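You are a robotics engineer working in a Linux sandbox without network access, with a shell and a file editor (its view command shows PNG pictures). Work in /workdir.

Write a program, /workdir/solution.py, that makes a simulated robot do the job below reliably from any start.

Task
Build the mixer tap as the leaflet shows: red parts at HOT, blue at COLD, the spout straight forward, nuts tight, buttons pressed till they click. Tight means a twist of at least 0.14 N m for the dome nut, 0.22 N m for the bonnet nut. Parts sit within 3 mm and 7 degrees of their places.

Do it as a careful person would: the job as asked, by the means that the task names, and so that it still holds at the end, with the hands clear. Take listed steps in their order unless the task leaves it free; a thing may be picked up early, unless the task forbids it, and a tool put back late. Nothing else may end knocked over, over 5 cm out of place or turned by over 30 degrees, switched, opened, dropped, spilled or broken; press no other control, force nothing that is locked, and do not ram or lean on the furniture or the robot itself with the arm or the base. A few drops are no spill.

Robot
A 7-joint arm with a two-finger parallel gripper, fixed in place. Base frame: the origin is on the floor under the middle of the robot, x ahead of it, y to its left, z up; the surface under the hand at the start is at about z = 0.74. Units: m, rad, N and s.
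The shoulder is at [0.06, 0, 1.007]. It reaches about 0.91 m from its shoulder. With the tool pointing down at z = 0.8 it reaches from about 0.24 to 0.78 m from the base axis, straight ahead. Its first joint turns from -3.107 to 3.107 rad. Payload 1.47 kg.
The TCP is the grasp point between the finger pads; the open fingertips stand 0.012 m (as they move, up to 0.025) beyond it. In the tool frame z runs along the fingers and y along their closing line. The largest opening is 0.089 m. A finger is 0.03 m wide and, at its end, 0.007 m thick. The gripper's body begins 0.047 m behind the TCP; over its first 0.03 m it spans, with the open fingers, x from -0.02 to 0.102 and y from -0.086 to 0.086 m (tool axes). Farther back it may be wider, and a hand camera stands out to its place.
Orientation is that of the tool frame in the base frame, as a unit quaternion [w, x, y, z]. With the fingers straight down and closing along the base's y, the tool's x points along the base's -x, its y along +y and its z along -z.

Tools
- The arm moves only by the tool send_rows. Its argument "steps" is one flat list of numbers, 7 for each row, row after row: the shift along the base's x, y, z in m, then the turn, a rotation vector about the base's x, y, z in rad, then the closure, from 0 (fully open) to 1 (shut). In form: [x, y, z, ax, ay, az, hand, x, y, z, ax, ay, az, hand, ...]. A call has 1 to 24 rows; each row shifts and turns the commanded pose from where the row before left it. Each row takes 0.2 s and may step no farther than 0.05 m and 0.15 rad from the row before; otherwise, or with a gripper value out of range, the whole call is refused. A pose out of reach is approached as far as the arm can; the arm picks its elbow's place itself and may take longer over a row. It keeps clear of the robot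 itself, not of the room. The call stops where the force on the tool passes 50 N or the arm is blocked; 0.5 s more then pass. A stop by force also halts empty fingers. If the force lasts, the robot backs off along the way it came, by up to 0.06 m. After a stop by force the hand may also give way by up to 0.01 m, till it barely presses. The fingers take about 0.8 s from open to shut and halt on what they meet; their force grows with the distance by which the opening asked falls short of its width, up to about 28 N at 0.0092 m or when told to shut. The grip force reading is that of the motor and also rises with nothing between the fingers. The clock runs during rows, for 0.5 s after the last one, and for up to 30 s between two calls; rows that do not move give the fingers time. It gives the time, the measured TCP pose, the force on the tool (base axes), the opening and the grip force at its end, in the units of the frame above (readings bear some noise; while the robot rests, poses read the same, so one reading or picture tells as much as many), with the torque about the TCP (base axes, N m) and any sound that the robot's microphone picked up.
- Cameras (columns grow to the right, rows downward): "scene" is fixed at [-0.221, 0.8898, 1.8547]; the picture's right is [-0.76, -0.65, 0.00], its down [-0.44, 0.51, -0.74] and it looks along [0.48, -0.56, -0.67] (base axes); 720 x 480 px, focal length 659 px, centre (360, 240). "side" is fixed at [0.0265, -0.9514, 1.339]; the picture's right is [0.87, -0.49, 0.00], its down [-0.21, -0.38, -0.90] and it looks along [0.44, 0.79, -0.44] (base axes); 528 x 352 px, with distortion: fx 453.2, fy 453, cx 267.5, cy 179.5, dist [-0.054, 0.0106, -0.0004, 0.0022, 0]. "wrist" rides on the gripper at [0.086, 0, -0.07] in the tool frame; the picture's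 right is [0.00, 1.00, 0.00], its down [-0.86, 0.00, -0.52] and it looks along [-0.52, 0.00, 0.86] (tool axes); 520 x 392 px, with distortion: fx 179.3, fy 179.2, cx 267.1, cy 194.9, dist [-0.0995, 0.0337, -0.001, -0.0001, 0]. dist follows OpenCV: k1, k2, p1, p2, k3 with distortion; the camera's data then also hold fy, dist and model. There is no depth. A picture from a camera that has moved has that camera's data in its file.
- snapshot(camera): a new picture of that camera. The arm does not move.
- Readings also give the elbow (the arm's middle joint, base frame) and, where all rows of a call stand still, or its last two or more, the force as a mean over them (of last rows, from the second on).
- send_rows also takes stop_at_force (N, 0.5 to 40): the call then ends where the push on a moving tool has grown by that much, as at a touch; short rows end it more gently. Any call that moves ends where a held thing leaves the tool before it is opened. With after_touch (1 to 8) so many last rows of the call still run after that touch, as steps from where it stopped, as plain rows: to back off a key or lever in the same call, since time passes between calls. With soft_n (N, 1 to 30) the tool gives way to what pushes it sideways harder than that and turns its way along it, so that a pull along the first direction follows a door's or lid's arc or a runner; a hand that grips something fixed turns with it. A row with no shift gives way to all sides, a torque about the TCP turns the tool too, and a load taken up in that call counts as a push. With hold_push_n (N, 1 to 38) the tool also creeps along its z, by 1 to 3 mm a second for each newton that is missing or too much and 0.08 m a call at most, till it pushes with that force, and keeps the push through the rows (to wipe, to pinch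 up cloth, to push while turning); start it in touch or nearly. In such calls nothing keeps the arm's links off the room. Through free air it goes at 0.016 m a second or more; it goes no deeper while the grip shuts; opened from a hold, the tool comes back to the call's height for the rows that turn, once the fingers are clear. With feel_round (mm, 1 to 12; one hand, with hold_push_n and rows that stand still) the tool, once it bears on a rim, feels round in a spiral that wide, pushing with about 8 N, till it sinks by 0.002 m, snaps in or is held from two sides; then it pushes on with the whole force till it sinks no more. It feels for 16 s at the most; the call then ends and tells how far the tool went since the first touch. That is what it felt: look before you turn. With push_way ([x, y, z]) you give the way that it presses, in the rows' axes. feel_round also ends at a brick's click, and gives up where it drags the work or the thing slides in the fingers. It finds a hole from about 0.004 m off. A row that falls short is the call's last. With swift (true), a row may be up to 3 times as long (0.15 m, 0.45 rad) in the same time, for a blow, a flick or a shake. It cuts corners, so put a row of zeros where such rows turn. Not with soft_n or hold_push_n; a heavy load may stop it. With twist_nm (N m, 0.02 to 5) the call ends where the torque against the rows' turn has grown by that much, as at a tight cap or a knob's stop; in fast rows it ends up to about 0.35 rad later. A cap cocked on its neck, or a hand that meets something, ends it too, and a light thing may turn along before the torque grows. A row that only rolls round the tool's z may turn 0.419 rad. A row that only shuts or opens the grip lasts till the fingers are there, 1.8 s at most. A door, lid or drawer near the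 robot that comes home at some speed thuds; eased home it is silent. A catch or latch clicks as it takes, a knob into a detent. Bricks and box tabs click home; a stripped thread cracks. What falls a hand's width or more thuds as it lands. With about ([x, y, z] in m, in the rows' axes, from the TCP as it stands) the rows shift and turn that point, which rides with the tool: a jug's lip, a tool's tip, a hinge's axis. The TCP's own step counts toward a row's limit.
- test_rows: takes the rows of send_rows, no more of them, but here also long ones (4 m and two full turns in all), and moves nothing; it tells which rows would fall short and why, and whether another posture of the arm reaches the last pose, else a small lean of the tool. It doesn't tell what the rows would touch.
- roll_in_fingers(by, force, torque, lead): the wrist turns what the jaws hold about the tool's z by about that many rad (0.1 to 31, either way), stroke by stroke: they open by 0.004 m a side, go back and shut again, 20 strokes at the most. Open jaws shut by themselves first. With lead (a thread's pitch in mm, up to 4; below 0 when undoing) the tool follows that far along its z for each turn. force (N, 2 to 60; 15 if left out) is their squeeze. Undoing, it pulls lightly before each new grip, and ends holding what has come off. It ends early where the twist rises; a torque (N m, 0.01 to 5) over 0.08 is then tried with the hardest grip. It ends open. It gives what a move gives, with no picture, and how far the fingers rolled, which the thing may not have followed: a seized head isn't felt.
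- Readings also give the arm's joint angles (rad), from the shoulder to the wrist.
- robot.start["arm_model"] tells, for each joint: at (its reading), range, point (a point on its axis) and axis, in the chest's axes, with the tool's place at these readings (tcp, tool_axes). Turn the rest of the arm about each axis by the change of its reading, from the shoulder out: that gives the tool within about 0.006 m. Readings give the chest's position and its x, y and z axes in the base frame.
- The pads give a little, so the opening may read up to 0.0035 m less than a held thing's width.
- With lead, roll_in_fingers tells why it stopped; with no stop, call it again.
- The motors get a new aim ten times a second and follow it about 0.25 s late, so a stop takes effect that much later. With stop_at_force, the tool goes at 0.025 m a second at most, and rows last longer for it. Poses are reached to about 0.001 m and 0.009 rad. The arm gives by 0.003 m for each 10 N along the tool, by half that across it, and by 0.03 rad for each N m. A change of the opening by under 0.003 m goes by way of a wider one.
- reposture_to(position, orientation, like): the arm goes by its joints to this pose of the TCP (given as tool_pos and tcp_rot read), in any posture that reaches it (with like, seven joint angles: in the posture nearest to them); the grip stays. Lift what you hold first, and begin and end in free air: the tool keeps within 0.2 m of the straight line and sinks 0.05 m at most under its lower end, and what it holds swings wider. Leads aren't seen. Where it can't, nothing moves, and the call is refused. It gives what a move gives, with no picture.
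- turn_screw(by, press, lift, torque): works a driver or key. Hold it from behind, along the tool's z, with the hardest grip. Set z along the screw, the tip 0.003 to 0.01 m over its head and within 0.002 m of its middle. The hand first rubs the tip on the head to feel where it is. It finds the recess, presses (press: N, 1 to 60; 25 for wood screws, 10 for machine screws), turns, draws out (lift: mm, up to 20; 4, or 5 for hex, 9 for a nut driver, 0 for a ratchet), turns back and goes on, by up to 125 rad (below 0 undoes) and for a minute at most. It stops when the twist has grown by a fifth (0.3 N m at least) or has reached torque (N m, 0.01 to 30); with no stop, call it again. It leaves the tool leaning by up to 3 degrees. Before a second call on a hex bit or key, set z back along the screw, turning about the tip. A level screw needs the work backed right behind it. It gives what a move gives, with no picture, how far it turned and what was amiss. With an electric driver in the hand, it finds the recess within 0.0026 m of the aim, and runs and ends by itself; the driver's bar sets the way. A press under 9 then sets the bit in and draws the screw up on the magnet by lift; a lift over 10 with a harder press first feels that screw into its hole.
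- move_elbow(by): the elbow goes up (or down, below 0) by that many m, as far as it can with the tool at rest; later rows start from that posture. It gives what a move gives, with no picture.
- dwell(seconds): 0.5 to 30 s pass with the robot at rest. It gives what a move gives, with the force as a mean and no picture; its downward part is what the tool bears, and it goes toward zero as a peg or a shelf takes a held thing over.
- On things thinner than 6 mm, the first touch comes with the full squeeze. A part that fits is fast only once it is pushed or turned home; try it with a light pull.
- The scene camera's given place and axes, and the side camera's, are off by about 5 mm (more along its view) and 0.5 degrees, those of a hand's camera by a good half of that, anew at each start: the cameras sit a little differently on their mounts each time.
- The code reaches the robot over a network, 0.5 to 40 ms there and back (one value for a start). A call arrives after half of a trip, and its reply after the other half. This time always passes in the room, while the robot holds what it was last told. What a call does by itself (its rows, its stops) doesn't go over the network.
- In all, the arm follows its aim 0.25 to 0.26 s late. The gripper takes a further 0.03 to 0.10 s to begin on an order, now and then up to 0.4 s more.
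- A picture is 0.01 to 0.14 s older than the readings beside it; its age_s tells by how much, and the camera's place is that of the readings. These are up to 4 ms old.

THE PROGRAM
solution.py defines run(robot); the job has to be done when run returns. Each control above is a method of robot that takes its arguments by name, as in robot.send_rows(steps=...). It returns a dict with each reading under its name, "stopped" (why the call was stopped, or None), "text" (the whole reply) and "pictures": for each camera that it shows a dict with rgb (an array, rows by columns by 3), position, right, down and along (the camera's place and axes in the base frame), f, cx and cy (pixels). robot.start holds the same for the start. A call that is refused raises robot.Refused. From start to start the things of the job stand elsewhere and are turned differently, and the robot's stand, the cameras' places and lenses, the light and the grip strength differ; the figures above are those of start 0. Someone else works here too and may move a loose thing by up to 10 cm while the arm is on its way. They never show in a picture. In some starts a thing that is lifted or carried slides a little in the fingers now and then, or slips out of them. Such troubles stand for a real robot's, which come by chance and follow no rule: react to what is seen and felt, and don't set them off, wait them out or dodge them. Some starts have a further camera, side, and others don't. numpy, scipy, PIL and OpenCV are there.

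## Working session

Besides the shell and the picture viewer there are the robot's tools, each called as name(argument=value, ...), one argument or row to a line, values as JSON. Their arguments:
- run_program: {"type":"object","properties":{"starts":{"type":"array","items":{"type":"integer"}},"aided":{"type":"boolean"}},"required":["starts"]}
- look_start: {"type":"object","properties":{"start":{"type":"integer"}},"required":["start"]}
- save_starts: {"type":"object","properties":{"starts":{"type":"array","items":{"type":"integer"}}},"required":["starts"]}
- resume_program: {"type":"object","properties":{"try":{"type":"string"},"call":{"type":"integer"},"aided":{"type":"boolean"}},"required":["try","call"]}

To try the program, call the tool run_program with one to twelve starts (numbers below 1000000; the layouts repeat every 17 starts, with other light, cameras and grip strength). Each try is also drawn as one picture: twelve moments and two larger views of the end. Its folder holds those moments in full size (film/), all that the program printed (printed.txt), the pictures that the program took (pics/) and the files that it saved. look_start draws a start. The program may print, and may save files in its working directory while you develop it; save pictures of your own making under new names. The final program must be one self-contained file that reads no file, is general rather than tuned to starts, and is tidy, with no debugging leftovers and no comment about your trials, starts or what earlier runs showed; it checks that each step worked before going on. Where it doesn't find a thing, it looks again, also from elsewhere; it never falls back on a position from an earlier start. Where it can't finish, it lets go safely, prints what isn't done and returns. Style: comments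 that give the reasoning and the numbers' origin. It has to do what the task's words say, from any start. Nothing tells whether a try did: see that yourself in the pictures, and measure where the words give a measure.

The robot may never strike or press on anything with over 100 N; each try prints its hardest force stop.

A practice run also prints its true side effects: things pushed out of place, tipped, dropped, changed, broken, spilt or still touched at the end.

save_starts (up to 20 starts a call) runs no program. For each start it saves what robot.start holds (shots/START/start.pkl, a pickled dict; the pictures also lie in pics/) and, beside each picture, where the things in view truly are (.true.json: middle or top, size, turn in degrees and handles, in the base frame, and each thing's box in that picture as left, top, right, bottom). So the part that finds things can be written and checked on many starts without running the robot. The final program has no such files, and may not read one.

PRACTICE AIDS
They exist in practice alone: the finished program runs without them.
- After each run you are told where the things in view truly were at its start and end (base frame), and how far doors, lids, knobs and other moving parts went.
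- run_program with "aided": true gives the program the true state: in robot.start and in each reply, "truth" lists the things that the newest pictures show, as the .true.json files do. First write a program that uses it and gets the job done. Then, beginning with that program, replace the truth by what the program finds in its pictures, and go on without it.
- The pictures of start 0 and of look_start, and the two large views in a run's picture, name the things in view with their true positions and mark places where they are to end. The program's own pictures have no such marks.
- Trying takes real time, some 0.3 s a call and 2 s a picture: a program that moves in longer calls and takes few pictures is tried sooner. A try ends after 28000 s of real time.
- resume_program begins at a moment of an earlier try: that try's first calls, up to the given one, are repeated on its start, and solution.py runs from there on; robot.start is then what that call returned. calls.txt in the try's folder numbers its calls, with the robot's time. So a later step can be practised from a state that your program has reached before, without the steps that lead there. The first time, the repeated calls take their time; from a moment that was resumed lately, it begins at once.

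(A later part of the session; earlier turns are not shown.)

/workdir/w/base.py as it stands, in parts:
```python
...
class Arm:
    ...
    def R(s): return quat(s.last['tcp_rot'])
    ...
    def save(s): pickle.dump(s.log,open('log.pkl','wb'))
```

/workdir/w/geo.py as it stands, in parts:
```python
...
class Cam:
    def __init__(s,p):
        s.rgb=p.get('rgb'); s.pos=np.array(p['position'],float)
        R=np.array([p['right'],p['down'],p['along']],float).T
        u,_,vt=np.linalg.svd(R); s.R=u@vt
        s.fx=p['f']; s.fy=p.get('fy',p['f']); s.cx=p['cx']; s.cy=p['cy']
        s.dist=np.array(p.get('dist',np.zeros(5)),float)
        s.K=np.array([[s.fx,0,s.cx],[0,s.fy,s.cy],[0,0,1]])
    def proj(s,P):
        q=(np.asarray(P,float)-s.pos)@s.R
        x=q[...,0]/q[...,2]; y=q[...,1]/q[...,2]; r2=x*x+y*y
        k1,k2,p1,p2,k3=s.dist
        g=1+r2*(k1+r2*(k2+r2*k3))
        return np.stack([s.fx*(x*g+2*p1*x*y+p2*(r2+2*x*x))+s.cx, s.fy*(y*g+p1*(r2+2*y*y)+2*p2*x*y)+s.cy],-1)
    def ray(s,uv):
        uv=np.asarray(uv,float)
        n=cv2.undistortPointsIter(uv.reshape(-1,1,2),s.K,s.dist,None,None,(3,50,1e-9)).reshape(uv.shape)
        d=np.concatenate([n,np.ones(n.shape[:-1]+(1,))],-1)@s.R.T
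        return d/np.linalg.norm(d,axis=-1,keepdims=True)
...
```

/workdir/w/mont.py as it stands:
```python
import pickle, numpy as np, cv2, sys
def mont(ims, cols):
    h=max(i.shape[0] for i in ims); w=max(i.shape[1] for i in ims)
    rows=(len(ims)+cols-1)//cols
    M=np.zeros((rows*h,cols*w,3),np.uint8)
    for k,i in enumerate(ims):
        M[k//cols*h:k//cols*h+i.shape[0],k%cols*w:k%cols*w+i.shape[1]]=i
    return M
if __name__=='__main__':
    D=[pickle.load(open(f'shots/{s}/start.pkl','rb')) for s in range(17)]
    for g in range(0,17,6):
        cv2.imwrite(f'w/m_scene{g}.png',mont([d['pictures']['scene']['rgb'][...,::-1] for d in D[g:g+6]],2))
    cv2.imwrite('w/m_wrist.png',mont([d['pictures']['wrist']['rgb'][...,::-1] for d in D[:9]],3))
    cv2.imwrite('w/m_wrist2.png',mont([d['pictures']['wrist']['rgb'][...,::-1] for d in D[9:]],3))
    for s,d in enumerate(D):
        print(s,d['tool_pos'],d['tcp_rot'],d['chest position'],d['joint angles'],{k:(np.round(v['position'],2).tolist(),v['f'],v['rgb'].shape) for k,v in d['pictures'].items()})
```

run_program(
  starts=[0],
  aided=true,
)

```text
start 0: the program ran to its end; ended at 97 s after 77 calls; force stops 0; side effects: none; picture: runs/004_start0/film.png
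truly, at the start (base frame, m): bearing ring middle [0.373, -0.023, 0.745], turned -122.0 degrees; swing spout middle [0.4, -0.312, 0.763], turned -59.0 degrees; valve cartridge middle [0.331, 0.245, 0.777], turned 58.0 degrees; bell cover middle [0.251, 0.197, 0.755], turned -134.0 degrees; three-wing handle middle [0.537, -0.215, 0.75], turned 34.0 degrees; valve cartridge middle [0.475, 0.228, 0.751], turned 22.0 degrees; bell cover middle [0.665, -0.454, 0.755], turned 13.0 degrees; three-wing handle middle [0.614, -0.031, 0.75], turned -46.0 degrees; dome nut middle [0.297, -0.111, 0.75], turned -69.0 degrees; bonnet nut middle [0.324, 0.074, 0.753], turned -176.0 degrees; index button middle [0.626, 0.301, 0.746], turned 144.0 degrees; bonnet nut middle [0.31, -0.201, 0.753], turned -142.0 degrees; index button middle [0.675, 0.421, 0.746], turned 32.0 degrees
truly, at the end (base frame, m): bearing ring middle [0.373, -0.023, 0.745], turned -122.0 degrees; swing spout middle [0.4, -0.312, 0.763], turned -59.0 degrees; valve cartridge middle [0.331, 0.245, 0.777], turned 58.0 degrees; bell cover middle [0.251, 0.197, 0.755], turned -134.0 degrees; three-wing handle middle [0.537, -0.215, 0.75], turned 34.0 degrees; valve cartridge middle [0.475, 0.228, 0.751], turned 22.0 degrees; bell cover middle [0.665, -0.454, 0.755], turned 13.0 degrees; three-wing handle middle [0.614, -0.031, 0.75], turned -46.0 degrees; dome nut middle [0.297, -0.111, 0.75], turned -69.0 degrees; bonnet nut middle [0.324, 0.074, 0.753], turned -176.0 degrees; index button middle [0.626, 0.301, 0.746], turned 144.0 degrees; bonnet nut middle [0.31, -0.201, 0.753], turned -142.0 degrees; index button middle [0.675, 0.421, 0.746], turned 32.0 degrees
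gles: [0.225, 0.063, 0.281, 2.114, -0.026, 0.962, 0.524]
66 rows9 {} | time: 85.9; tool_pos: [0.2962, -0.109, 0.9229]; tcp_rot: [-0.003, 1.0, 0.003, -0.002]; ft_force: [0.0, -0.1, -0.3]; moment: [0.04, 0.0, -0.04]; opening: 0.0885; grasp_force: 0.0; joint angles: [-0.159, -0.742, -0.258, 2.773, -0.19, 1.107, -0.271]
67 rows4 {} | time: 87.2; tool_pos: [0.2981, -0.1111, 0.7949]; tcp_rot: [0.005, 1.0, 0.003, -0.001]; ft_force: [0.3, -0.5, -0.4]; moment: [-0.03, 0.05, -0.02]; opening: 0.0885; grasp_force: 0.1; joint angles: [-0.162, -0.363, -0.332, 2.967, -0.25, 0.532, -0.264]
68 snapshot{'camera': 'wrist'} | taken
69 rows3 {} | time: 88.3; tool_pos: [0.2978, -0.1089, 0.9198]; tcp_rot: [-0.002, 1.0, 0.003, 0.003]; ft_force: [0.1, 0.2, 0.1]; moment: [-0.01, 0.01, -0.01]; opening: 0.0885; grasp_force: 0.2; joint angles: [-0.162, -0.74, -0.257, 2.784, -0.19, 1.086, -0.269]
70 rows5 {} | time: 89.8; tool_pos: [0.3241, 0.0734, 0.9202]; tcp_rot: [0.001, 1.0, -0.002, -0.003]; ft_force: [0.5, -0.7, 0.2]; moment: [-0.01, 0.0, 0.0]; opening: 0.0885; grasp_force: 0.0; joint angles: [0.12, -0.656, 0.141, 2.744, 0.098, 1.058, 0.188]
71 rows4 {} | time: 91.1; tool_pos: [0.3249, 0.0718, 0.802]; tcp_rot: [0.0, 1.0, -0.002, -0.001]; ft_force: [0.0, 0.4, -0.3]; moment: [0.03, 0.03, -0.04]; opening: 0.0885; grasp_force: 0.0; joint angles: [0.115, -0.335, 0.176, 2.923, 0.112, 0.553, 0.19]
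72 snapshot{'camera': 'wrist'} | taken
73 rows3 {} | time: 92.5; tool_pos: [0.3214, 0.0731, 0.9179]; tcp_rot: [0.0, 1.0, -0.002, 0.002]; ft_force: [-0.7, 0.3, -0.8]; moment: [0.01, 0.0, 0.01]; opening: 0.0885; grasp_force: 0.1; joint angles: [0.126, -0.675, 0.141, 2.765, 0.101, 1.045, 0.187]
74 rows7 {} | time: 94.3; tool_pos: [0.3102, -0.2025, 0.9201]; tcp_rot: [-0.002, 1.0, -0.001, 0.002]; ft_force: [0.1, -0.8, -0.2]; moment: [-0.03, 0.02, 0.01]; opening: 0.0885; grasp_force: 0.0; joint angles: [-0.225, -0.501, -0.435, 2.611, -0.236, 1.005, -0.482]
75 rows4 {} | time: 95.7; tool_pos: [0.3116, -0.199, 0.8022]; tcp_rot: [0.002, 1.0, 0.0, -0.002]; ft_force: [0.4, 0.4, 0.4]; moment: [0.01, 0.01, 0.01]; opening: 0.0885; grasp_force: 0.1; joint angles: [-0.178, -0.185, -0.52, 2.768, -0.188, 0.543, -0.529]
76 snapshot{'camera': 'wrist'} | taken
77 rows3 {} | time: 96.8; tool_pos: [0.3088, -0.2008, 0.9185]; tcp_rot: [0.002, 1.0, 0.0, 0.001]; ft_force: [-0.6, 0.5, 0.4]; moment: [-0.01, 0.0, -0.02]; opening: 0.0885; grasp_force: 0.1; joint angles: [-0.229, -0.508, -0.428, 2.623, -0.244, 0.998, -0.475]
```

```bash
cd /workdir; cat > w/lg.py <<'E'
import pickle,sys,numpy as np,cv2
sys.path.insert(0,'/workdir/w')
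from geo import *
from mont import mont
def shots(run,cam='wrist'):
    L=pickle.load(open(f'/workdir/runs/{run}/log.pkl','rb')); out=[]; last=None
    for i,(tag,r) in enumerate(L):
        if 'tool_pos' in r: last=r
        if cam in r.get('pictures',{}):
            c=Cam(r['pictures'][cam]); c.last=last; c.i=i+1; c.reply=r; out.append(c)
    return out
def crop(c,P,half,scale):
    u,v=c.proj(P)
    M=np.array([[scale,0,(half-u)*scale],[0,scale,(half-v)*scale]])
    return cv2.warpAffine(c.rgb[...,::-1],M,(int(2*half*scale),)*2,flags=cv2.INTER_CUBIC)
E
python3 -c "
import sys; sys.path.insert(0,'w')
from lg import *
S=shots('004_start0'); print(len(S), S[0].reply.keys())
cv2.imwrite('w/t.png',mont([S[i].rgb[...,::-1] for i in (1,3,4,8,10,11,14,15,18)],3))
cv2.imwrite('w/t2.png',mont([crop(c,np.array(c.last['tool_pos'])-[0,0,0.04],50,4) for c in S[20:]],4))
"; head -30 runs/004_start0/printed.txt | cut -c1-250
```

```text
29 dict_keys(['stopped', 'text', 'taken', 'truth', 'pictures'])
1 rows7 {} | time: 1.9; tool_pos: [0.5055, 0.0257, 1.0193]; tcp_rot: [0.0, -0.297, 0.955, 0.002]; ft_force: [0.9, -0.6, -0.4]; moment: [-0.01, -0.06, -0.01]; opening: 0.0885; grasp_force: 0.0; joint angles: [-0.525, -0.126, 0.55, 2.007, 0.073, 1.243,
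2 snapshot{'camera': 'wrist'} | taken
3 rows8 {} | time: 4.0; tool_pos: [0.5045, 0.0225, 1.0205]; tcp_rot: [0.001, -0.707, 0.707, -0.001]; ft_force: [1.2, -0.6, 0.1]; moment: [0.03, -0.01, 0.01]; opening: 0.0885; grasp_force: 0.1; joint angles: [-0.45, -0.127, 0.473, 2.012, 0.061, 1.241,
4 snapshot{'camera': 'wrist'} | taken
5 rows7 {} | time: 6.0; tool_pos: [0.5049, 0.0238, 1.0194]; tcp_rot: [-0.001, 0.924, -0.384, 0.0]; ft_force: [0.2, -0.3, -0.1]; moment: [-0.03, -0.01, -0.01]; opening: 0.0885; grasp_force: 0.0; joint angles: [-0.389, -0.12, 0.419, 2.011, 0.054, 1.241
6 snapshot{'camera': 'wrist'} | taken
7 rows7 {} | time: 7.9; tool_pos: [0.5051, 0.0241, 1.021]; tcp_rot: [0.0, 1.0, 0.0, 0.002]; ft_force: [-0.5, 0.2, 0.7]; moment: [-0.01, 0.01, 0.02]; opening: 0.0885; grasp_force: 0.2; joint angles: [-0.332, -0.119, 0.367, 2.007, 0.044, 1.243, 0.017]
8 snapshot{'camera': 'wrist'} | taken
9 rows7 {} | time: 9.8; tool_pos: [0.5053, 0.0248, 1.0198]; tcp_rot: [0.001, 0.924, 0.383, 0.0]; ft_force: [-0.3, -0.5, 0.5]; moment: [0.0, 0.01, 0.02]; opening: 0.0885; grasp_force: 0.0; joint angles: [-0.276, -0.113, 0.316, 2.007, 0.033, 1.243, -0.
10 snapshot{'camera': 'wrist'} | taken
11 rows7 {} | time: 11.7; tool_pos: [0.5042, 0.0236, 1.0199]; tcp_rot: [0.001, 0.708, 0.706, 0.0]; ft_force: [-0.1, 0.3, 0.0]; moment: [-0.01, 0.02, -0.02]; opening: 0.0885; grasp_force: 0.1; joint angles: [-0.225, -0.117, 0.265, 2.012, 0.03, 1.239, 
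12 snapshot{'camera': 'wrist'} | taken
13 rows8 {} | time: 13.8; tool_pos: [0.5055, 0.0239, 1.019]; tcp_rot: [0.0, 0.339, 0.941, -0.002]; ft_force: [-0.1, -0.4, -0.4]; moment: [0.01, -0.03, -0.01]; opening: 0.0885; grasp_force: 0.1; joint angles: [-0.168, -0.108, 0.213, 2.009, 0.021, 1.23
14 snapshot{'camera': 'wrist'} | taken
15 rows4 {} | time: 15.1; tool_pos: [0.5043, 0.0248, 0.8979]; tcp_rot: [-0.001, 0.344, 0.939, 0.002]; ft_force: [0.3, 0.5, -0.7]; moment: [0.01, -0.01, -0.01]; opening: 0.0885; grasp_force: 0.0; joint angles: [-0.155, 0.005, 0.211, 2.244, 0.002, 0.89
16 snapshot{'camera': 'wrist'} | taken
17 rows8 {} | time: 17.2; tool_pos: [0.5065, 0.0237, 0.9023]; tcp_rot: [0.0, 0.707, 0.707, -0.001]; ft_force: [-0.1, 0.6, 0.3]; moment: [0.01, -0.01, 0.0]; opening: 0.0885; grasp_force: 0.1; joint angles: [-0.148, 0.007, 0.201, 2.229, -0.003, 0.909, 
18 snapshot{'camera': 'wrist'} | taken
19 rows7 {} | time: 19.1; tool_pos: [0.5048, 0.0237, 0.8992]; tcp_rot: [0.0, 0.923, 0.384, -0.002]; ft_force: [-0.4, -0.7, -0.5]; moment: [-0.03, 0.02, -0.02]; opening: 0.0885; grasp_force: 0.0; joint angles: [-0.14, 0.007, 0.194, 2.238, -0.002, 0.90
20 snapshot{'camera': 'wrist'} | taken
21 rows7 {} | time: 21.1; tool_pos: [0.5044, 0.0242, 0.9003]; tcp_rot: [0.001, 1.0, -0.001, 0.002]; ft_force: [0.2, -0.3, -0.2]; moment: [0.0, 0.01, 0.01]; opening: 0.0885; grasp_force: 0.0; joint angles: [-0.131, -0.002, 0.187, 2.246, -0.002, 0.894,
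22 snapshot{'camera': 'wrist'} | taken
23 rows7 {} | time: 23.0; tool_pos: [0.5054, 0.0256, 0.9008]; tcp_rot: [0.0, 0.924, -0.384, 0.0]; ft_force: [0.2, 0.7, -0.1]; moment: [-0.02, -0.01, -0.01]; opening: 0.0885; grasp_force: 0.1; joint angles: [-0.124, 0.003, 0.182, 2.238, 0.0, 0.901, 0.
24 snapshot{'camera': 'wrist'} | taken
25 rows7 {} | time: 24.9; tool_pos: [0.5041, 0.0231, 0.9]; tcp_rot: [-0.001, 0.707, -0.707, -0.001]; ft_force: [-0.3, 0.6, -0.2]; moment: [0.01, -0.04, 0.02]; opening: 0.0885; grasp_force: 0.0; joint angles: [-0.12, 0.0, 0.173, 2.244, 0.002, 0.897, 1
26 snapshot{'camera': 'wrist'} | taken
27 rows8 {} | time: 27.0; tool_pos: [0.5051, 0.0235, 0.9001]; tcp_rot: [0.0, -0.342, 0.94, -0.001]; ft_force: [-0.5, 0.5, -0.2]; moment: [0.01, -0.02, 0.01]; opening: 0.0885; grasp_force: 0.1; joint angles: [-0.113, 0.003, 0.166, 2.241, -0.002, 0.895
28 snapshot{'camera': 'wrist'} | taken
29 rows8 {} | time: 29.1; tool_pos: [0.5057, 0.1609, 0.8916]; tcp_rot: [0.002, 0.708, -0.706, 0.0]; ft_force: [0.3, -0.5, -0.1]; moment: [0.01, -0.01, 0.01]; opening: 0.0885; grasp_force: 0.1; joint angles: [0.037, 0.112, 0.318, 2.142, -0.047, 0.899,
30 snapshot{'camera': 'wrist'} | taken
```

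View /workdir/w/t.png

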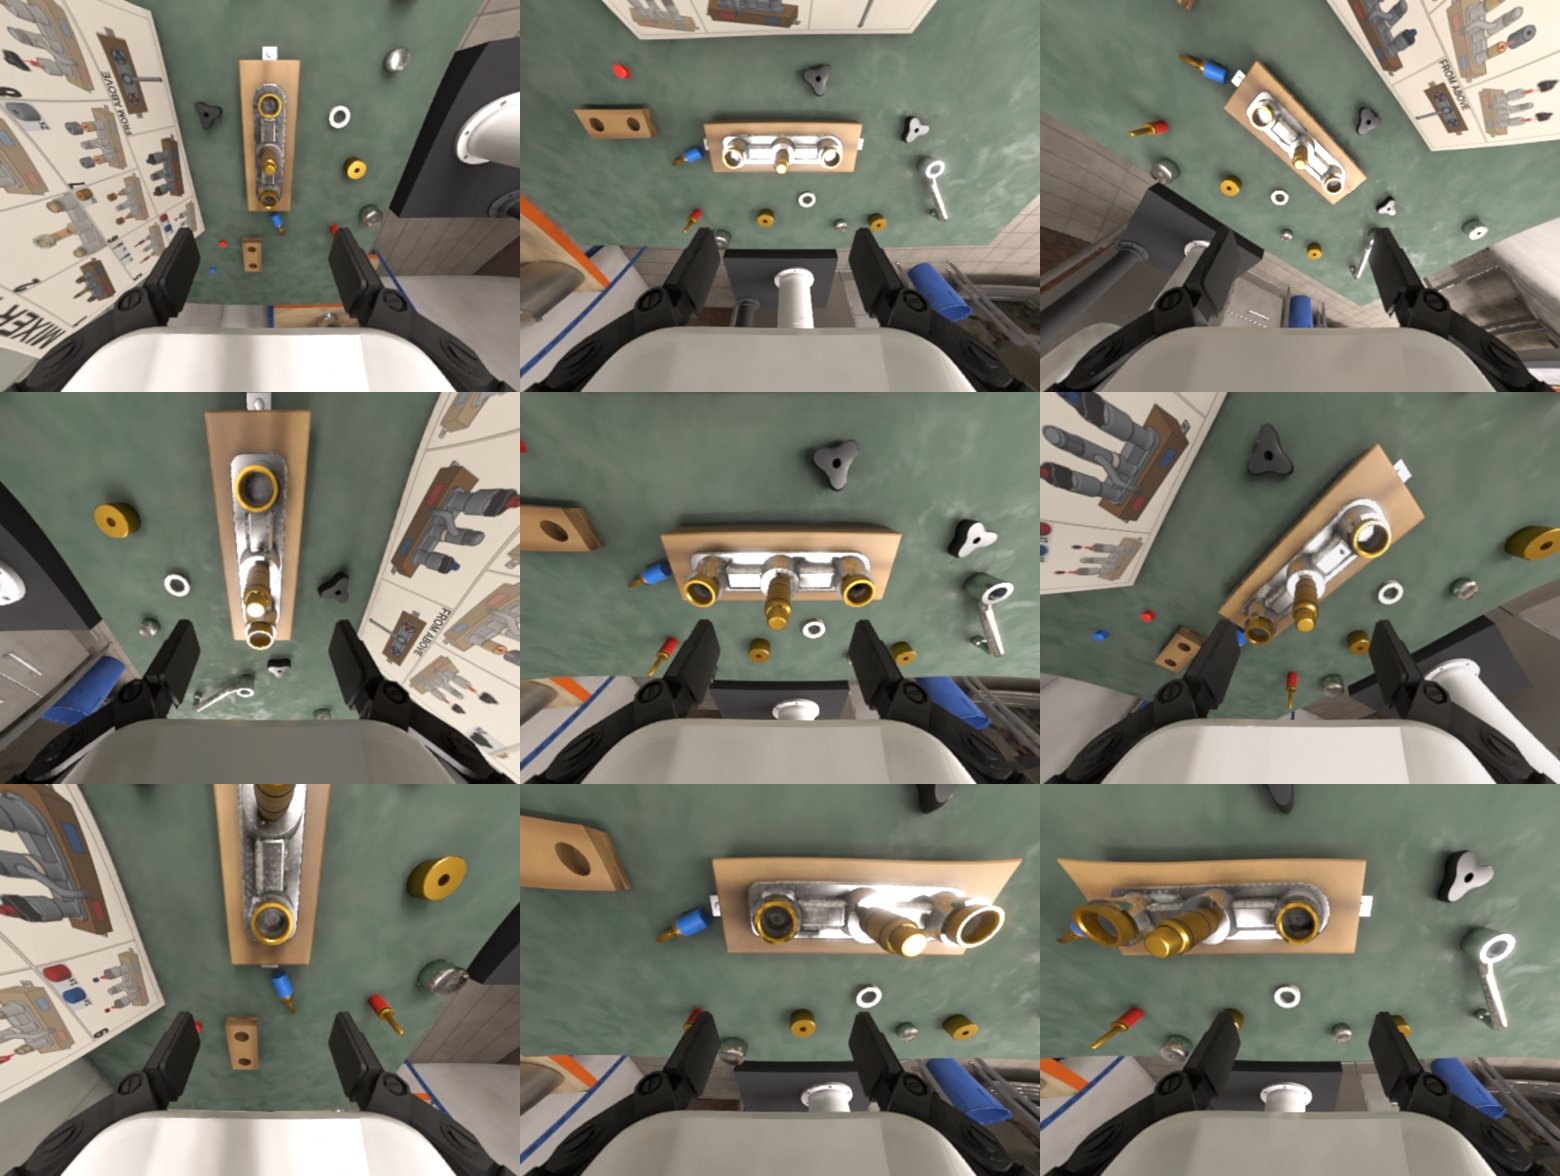

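View /workdir/w/t2.png

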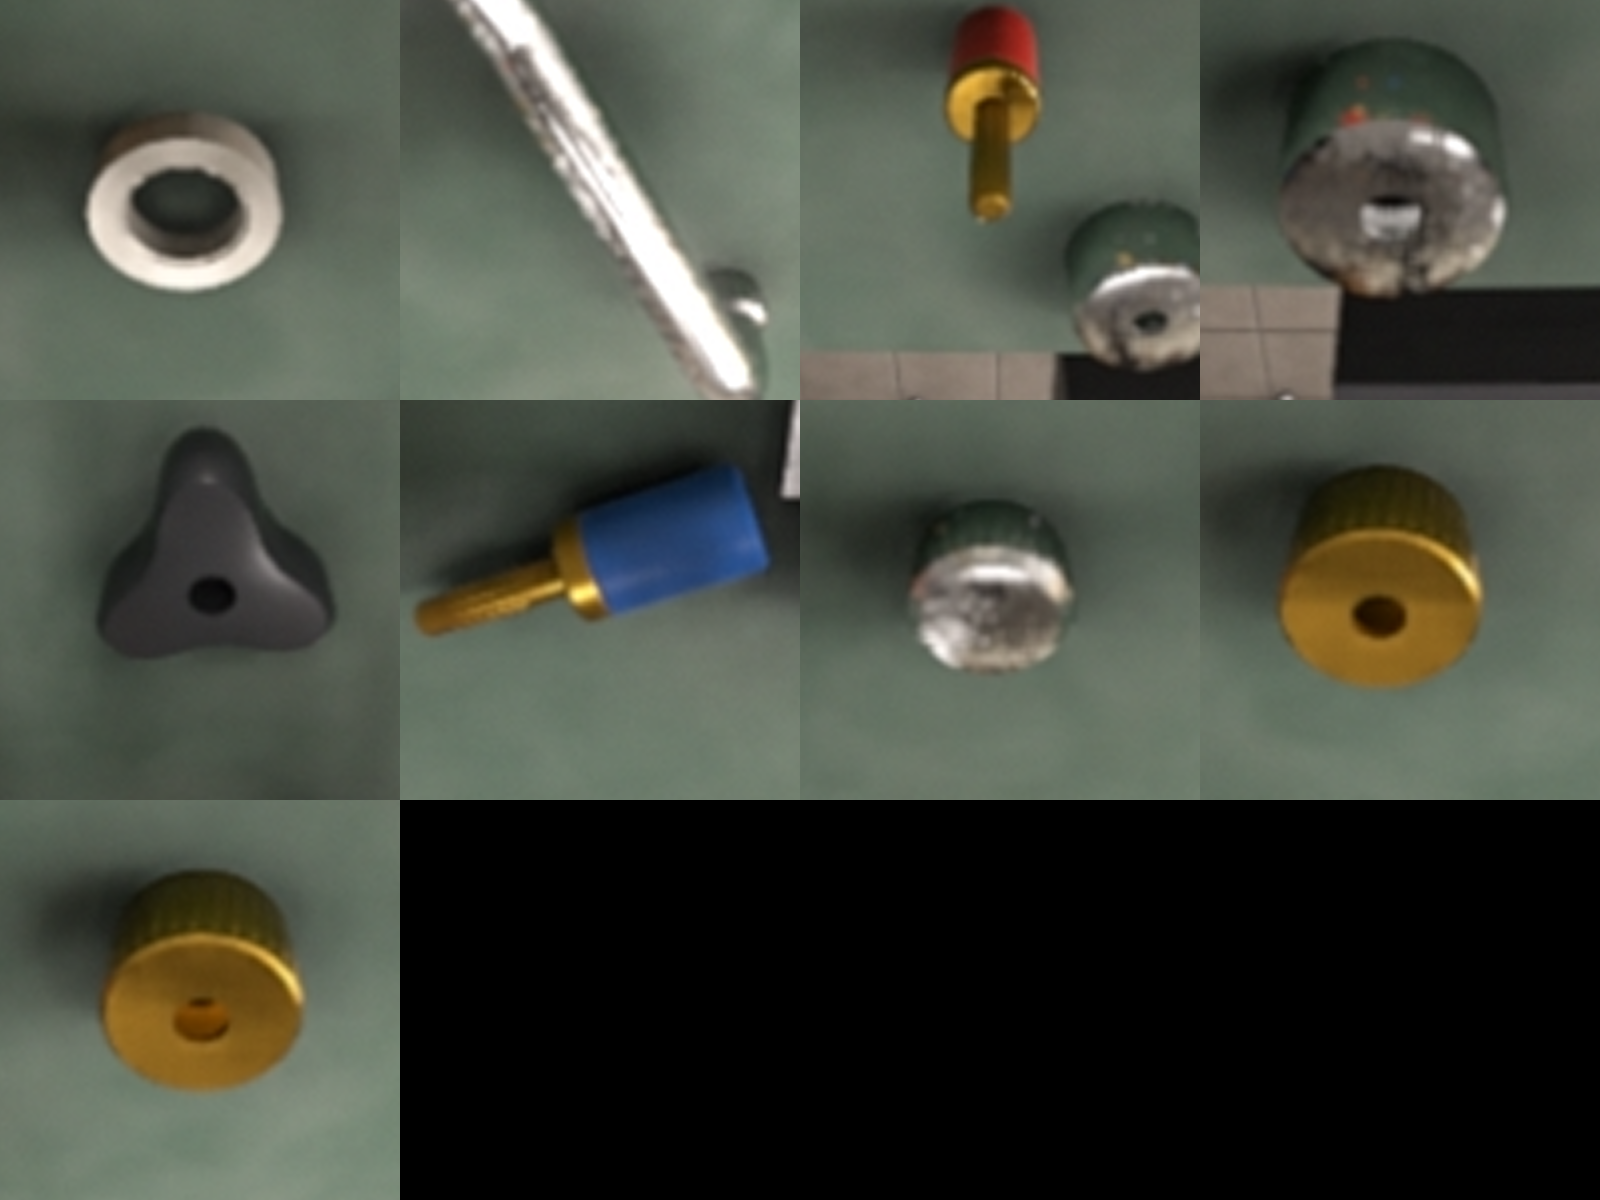

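```bash
cd /workdir; cat > w/ba.py <<'E'
import sys; sys.path.insert(0,'/workdir/w')
from lg import *
from scipy.optimize import least_squares
import copy
def corr(c,x):
    d=copy.copy(c); d.pos=c.pos+c.R@x[:3]; d.R=c.R@Rot.from_rotvec(x[3:6]).as_matrix()
    if len(x)>6:
        d.fx=c.fx*(1+x[6]); d.fy=c.fy*(1+x[6]); d.cx=c.cx+x[7]; d.cy=c.cy+x[8]
        d.K=np.array([[d.fx,0,d.cx],[0,d.fy,d.cy],[0,0,1]])
    return d
def ortho(c,O,U,V,n,m,res):
    a,b=np.meshgrid(np.arange(n)*res,np.arange(m)*res)
    P=O+a[...,None]*U+b[...,None]*V
    uv=c.proj(P).astype(np.float32); q=(P-c.pos)@c.R
    ok=(q[...,2]>0.02)&(np.hypot(q[...,0],q[...,1])<1.9*q[...,2])&(uv[...,0]>3)&(uv[...,0]<516)&(uv[...,1]>3)&(uv[...,1]<222)
    return cv2.remap(c.rgb,uv[...,0],uv[...,1],cv2.INTER_CUBIC),ok,P
def matches(S):
    M=[]
    planes=[(np.array([.665,-.16,.745]),np.array([0,1.,0]),np.array([.512,0,.859]),520,380,.0008),(np.array([.25,-.3,.74]),np.array([1.,0,0]),np.array([0,1.,0]),410,700,.001)]
    for pi,pl in enumerate(planes[:1]):
        O=[ortho(c,*pl) for c in S]
        G=[cv2.cvtColor(o[0],cv2.COLOR_RGB2GRAY).astype(np.float32) for o in O]
        for i in range(len(S)):
            m=cv2.erode(O[i][1].astype(np.uint8),np.ones((41,41)))
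            pts=cv2.goodFeaturesToTrack(G[i],60,.05,15,mask=m)
            if pts is None: continue
            for j in range(i+1,len(S)):
                for u,v in pts[:,0].astype(int):
                    if u<30 or v<30 or u>pl[3]-31 or v>pl[4]-31 or not O[j][1][v-28:v+29,u-28:u+29].all(): continue
                    r=cv2.matchTemplate(G[j][v-28:v+29,u-28:u+29],G[i][v-12:v+13,u-12:u+13],cv2.TM_CCOEFF_NORMED)
                    _,mx,_,(a,b)=cv2.minMaxLoc(r)
                    if mx<.9 or not(0<a<32 and 0<b<32): continue
                    da=.5*(r[b,a-1]-r[b,a+1])/(r[b,a-1]-2*r[b,a]+r[b,a+1]); db=.5*(r[b-1,a]-r[b+1,a])/(r[b-1,a]-2*r[b,a]+r[b+1,a])
                    P1=O[i][2][v,u]; P2=P1+pl[1]*pl[5]*(a+da-16)+pl[2]*pl[5]*(b+db-16)
                    M.append((i,j,*S[i].proj(P1),*S[j].proj(P2)))
    return np.array(M)
if __name__=='__main__':
    S=shots('004_start0')[:20]
    M=matches(S); print(len(M))
    I=M[:,0].astype(int);J=M[:,1].astype(int)
    def res(x,full):
        C=[corr(c,x[3:]) for c in S]
        n=np.array([-np.cos(x[1])*np.cos(x[2]),-np.cos(x[1])*np.sin(x[2]),np.sin(x[1])]); O=np.array([x[0],0.04,.85])
        out=np.zeros((len(M),2)); P=np.zeros((len(M),3))
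        for i,c in enumerate(C):
            k=I==i
            if k.any():
                d=c.ray(M[k,2:4]); P[k]=c.pos+d*(((O-c.pos)@n)/(d@n))[:,None]
        for i,c in enumerate(C):
            k=J==i
            if k.any(): out[k]=c.proj(P[k])-M[k,4:6]
        return out.ravel()
    for n in (6,9):
        r=least_squares(res,np.r_[.73,.54,0,np.zeros(n)],args=(0,),loss='soft_l1',f_scale=.2,x_scale='jac')
        print(np.round(r.x,5),np.median(abs(r.fun)),np.sqrt(np.diag(np.linalg.inv(r.jac.T@r.jac))).round(5)*.3)
        if n==6: np.save('w/cal0.npy',r.x[3:])
E
python3 w/ba.py
```

```text
427
[ 7.3446e-01  5.2520e-01  1.8550e-02  2.3900e-03 -5.2600e-03  6.6200e-03
 -2.0500e-03 -1.2700e-03 -6.6000e-04] 0.15590303828579977 [0.003138 0.00177  0.001041 0.000111 0.002817 0.00465  0.00021  0.000399
 0.000567]
[ 7.3103e-01  5.2585e-01  1.8510e-02  2.1800e-03 -2.1200e-03  6.6000e-04
  4.1000e-04 -2.3400e-03 -6.3000e-04 -1.8200e-03 -4.3555e-01 -8.5660e-01] 0.11327039095316138 [0.003156 0.00153  0.001053 0.000114 0.002823 0.004668 0.000363 0.000414
 0.000567 0.000531 0.053433 0.104979]
```

```bash
cd /workdir; sed -i "s/s.cx=p\['cx'\]; s.cy=p\['cy'\]/s.cx=p['cx']-.5; s.cy=p['cy']-.5/" w/geo.py; cat > w/ba2.py <<'E'
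from ba import *
def matches(S,pl,hp,thr):
    M=[]
    O=[ortho(c,*pl) for c in S]
    G=[cv2.cvtColor(o[0],cv2.COLOR_RGB2GRAY).astype(np.float32) for o in O]
    if hp:
        G=[cv2.GaussianBlur(np.log(g+5),(0,0),1.2)-cv2.GaussianBlur(np.log(g+5),(0,0),6) for g in G]
        oks=[o[1]&(o[0][...,1].astype(int)>o[0][...,0]+8)&(o[0][...,1].astype(int)>o[0][...,2]+4) for o in O]
    else: oks=[o[1] for o in O]
    h=16 if hp else 12; s=8 if hp else 16; w=h+s
    for i in range(len(S)):
        m=cv2.erode(oks[i].astype(np.uint8),np.ones((2*w+9,2*w+9)))
        pts=cv2.goodFeaturesToTrack(G[i],60,.05,15,mask=m)
        if pts is None: continue
        for j in range(i+1,len(S)):
            for u,v in pts[:,0].astype(int):
                if u<30 or v<30 or u>pl[3]-31 or v>pl[4]-31 or not oks[j][v-w:v+w+1,u-w:u+w+1].all(): continue
                r=cv2.matchTemplate(G[j][v-w:v+w+1,u-w:u+w+1],G[i][v-h:v+h+1,u-h:u+h+1],cv2.TM_CCOEFF_NORMED)
                _,mx,_,(a,b)=cv2.minMaxLoc(r)
                if mx<thr or not(0<a<2*s and 0<b<2*s): continue
                da=.5*(r[b,a-1]-r[b,a+1])/(r[b,a-1]-2*r[b,a]+r[b,a+1]); db=.5*(r[b-1,a]-r[b+1,a])/(r[b-1,a]-2*r[b,a]+r[b+1,a])
                P1=O[i][2][v,u]; P2=P1+pl[1]*pl[5]*(a+da-s)+pl[2]*pl[5]*(b+db-s)
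                M.append((i,j,*S[i].proj(P1),*S[j].proj(P2),hp))
    return np.array(M)
S=shots('004_start0')[:20]
M1=matches(S,(np.array([.665,-.16,.745]),np.array([0,1.,0]),np.array([.512,0,.859]),520,380,.0008),0,.9)
M2=matches(S,(np.array([.25,-.3,.74]),np.array([1.,0,0]),np.array([0,1.,0]),410,700,.001),1,.65)
print(len(M1),len(M2)); M=np.vstack([M1,M2])
I=M[:,0].astype(int);J=M[:,1].astype(int)
def res(x):
    C=[corr(c,x[3:]) for c in S]
    n=np.where(M[:,6:7]==0,np.array([-np.cos(x[1])*np.cos(x[2]),-np.cos(x[1])*np.sin(x[2]),np.sin(x[1])]),[0,0,1]); O=np.where(M[:,6:7]==0,np.array([x[0],0.04,.85]),[0,0,.74])
    out=np.zeros((len(M),2)); P=np.zeros((len(M),3))
    for i,c in enumerate(C):
        k=I==i
        if k.any():
            d=c.ray(M[k,2:4]); P[k]=c.pos+d*(((O[k]-c.pos)*n[k]).sum(1)/(d*n[k]).sum(1))[:,None]
    for i,c in enumerate(C):
        k=J==i
        if k.any(): out[k]=c.proj(P[k])-M[k,4:6]
    return out.ravel()
np.set_printoptions(suppress=True,linewidth=200)
for n in (6,9):
    r=least_squares(res,np.r_[.73,.54,0,np.zeros(n)],loss='cauchy',f_scale=.2,x_scale='jac')
    print(np.round(r.x,5),np.median(abs(r.fun[:2*len(M1)])),np.median(abs(r.fun[2*len(M1):])),np.sqrt(np.diag(np.linalg.inv(r.jac.T@r.jac))).round(5)*.3)
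    if n==6: np.save('cal0.npy',r.x[3:])
E
cd w; python3 ba2.py; python3 -c "
import pickle
for s in range(6):
    p=pickle.load(open(f'../shots/{s}/start.pkl','rb'))['pictures']['wrist']; print({k:v for k,v in p.items() if k!='rgb'})
"
```

```text
385 915
[ 0.72959  0.52729  0.01924  0.00216 -0.0006  -0.00169 -0.00029 -0.0024  -0.00105] 0.11374530402839866 0.2186481116165453 [0.000162 0.001725 0.000954 0.000078 0.000072 0.00009  0.000174 0.00024  0.000378]
[ 0.72971  0.52736  0.0193   0.00218 -0.00071 -0.00169  0.00048 -0.00243 -0.00106 -0.00012  0.00618 -0.21892] 0.10915680401637928 0.2215524507968496 [0.000165 0.001665 0.000978 0.000081 0.000084 0.000111 0.000366 0.000267 0.000378 0.000396 0.044082 0.091257]
{'position': array([ 0.3512, -0.151 ,  1.217 ]), 'right': array([-8.e-04,  1.e+00,  4.e-04]), 'down': array([8.565e-01, 4.000e-04, 5.163e-01]), 'along': array([ 0.5163,  0.0009, -0.8565]), 'f': 179.3, 'cx': 267.1, 'cy': 194.9, 'fy': 179.2, 'dist': array([-0.0995,  0.0337, -0.001 , -0.0001,  0.    ]), 'model': 'radial', 'age_s': 0.037}
{'position': array([0.2675, 0.148 , 1.1443]), 'right': array([-2.0e-04,  1.0e+00, -1.9e-03]), 'down': array([0.8556, 0.0011, 0.5175]), 'along': array([ 0.5175, -0.0015, -0.8556]), 'f': 179.3, 'cx': 267.1, 'cy': 194.9, 'fy': 179.2, 'dist': array([-0.0995,  0.0337, -0.001 , -0.0001,  0.    ]), 'model': 'radial', 'age_s': 0.052}
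{'position': array([0.1119, 0.4658, 1.1708]), 'right': array([-3.e-04,  1.e+00, -4.e-04]), 'down': array([8.563e-01, 4.000e-04, 5.164e-01]), 'along': array([ 5.164e-01, -2.000e-04, -8.563e-01]), 'f': 179.3, 'cx': 267.1, 'cy': 194.9, 'fy': 179.2, 'dist': array([-0.0995,  0.0337, -0.001 , -0.0001,  0.    ]), 'model': 'radial', 'age_s': 0.04}
{'position': array([0.3085, 0.2407, 1.1993]), 'right': array([-8.e-04,  1.e+00, -2.e-04]), 'down': array([8.557e-01, 8.000e-04, 5.174e-01]), 'along': array([ 5.174e-01,  2.000e-04, -8.557e-01]), 'f': 179.3, 'cx': 267.1, 'cy': 194.9, 'fy': 179.2, 'dist': array([-0.0995,  0.0337, -0.001 , -0.0001,  0.    ]), 'model': 'radial', 'age_s': 0.029}
{'position': array([ 0.2876, -0.1174,  1.1389]), 'right': array([-1.e-04,  1.e+00,  9.e-04]), 'down': array([ 8.564e-01, -4.000e-04,  5.163e-01]), 'along': array([ 5.163e-01,  8.000e-04, -8.564e-01]), 'f': 179.3, 'cx': 267.1, 'cy': 194.9, 'fy': 179.2, 'dist': array([-0.0995,  0.0337, -0.001 , -0.0001,  0.    ]), 'model': 'radial', 'age_s': 0.056}
{'position': array([0.2271, 0.4162, 1.2159]), 'right': array([0.0022, 1.    , 0.0024]), 'down': array([ 0.8555, -0.0032,  0.5179]), 'along': array([ 0.5179,  0.0009, -0.8555]), 'f': 179.3, 'cx': 267.1, 'cy': 194.9, 'fy': 179.2, 'dist': array([-0.0995,  0.0337, -0.001 , -0.0001,  0.    ]), 'model': 'radial', 'age_s': 0.037}/workdir/w/ba.py:14: RuntimeWarning: overflow encountered in cast
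  uv=c.proj(P).astype(np.float32); q=(P-c.pos)@c.R
```

```bash
cd /workdir/w; cat > m1.py <<'E'
from ba import *
x=np.load('cal0.npy')
S=[corr(c,x) for c in shots('004_start0')]
def vert(c,x0,y0,half=.04,z0=.735,z1=.86,res=.0002):
    d=np.array([x0,y0,0])-c.pos; d[2]=0; d/=np.linalg.norm(d); U=np.array([d[1],-d[0],0])
    im=ortho(c,np.array([x0,y0,z1])-U*half,U,np.array([0,0,-1.]),int(2*half/res),int((z1-z0)/res),res)[0][...,::-1].copy()
    for z in np.arange(.74,z1,.01):
        v=int((z1-z)/res); cv2.line(im,(0,v),(20,v),(0,0,255)); cv2.putText(im,'%.0f'%(z*1000),(22,v+4),0,.4,(0,0,255))
    return im
if __name__=='__main__':
    ims=[]
    for i in (10,8,12,3):
        im=ortho(S[i],np.array([.45,-.13,.776]),np.array([0,1.,0]),np.array([1.,0,0]),1550,520,.0002)[0][...,::-1]
        ims.append(im)
    cv2.imwrite('t.png',mont(ims[:3],1))
    cv2.imwrite('t2.png',mont([vert(S[i],.503,.023) for i in (9,10,11,15)]+[vert(S[i],.503,.098) for i in (10,11,12,18)],4))
E
python3 m1.py 2>/dev/null
```

```text
(no output)
```

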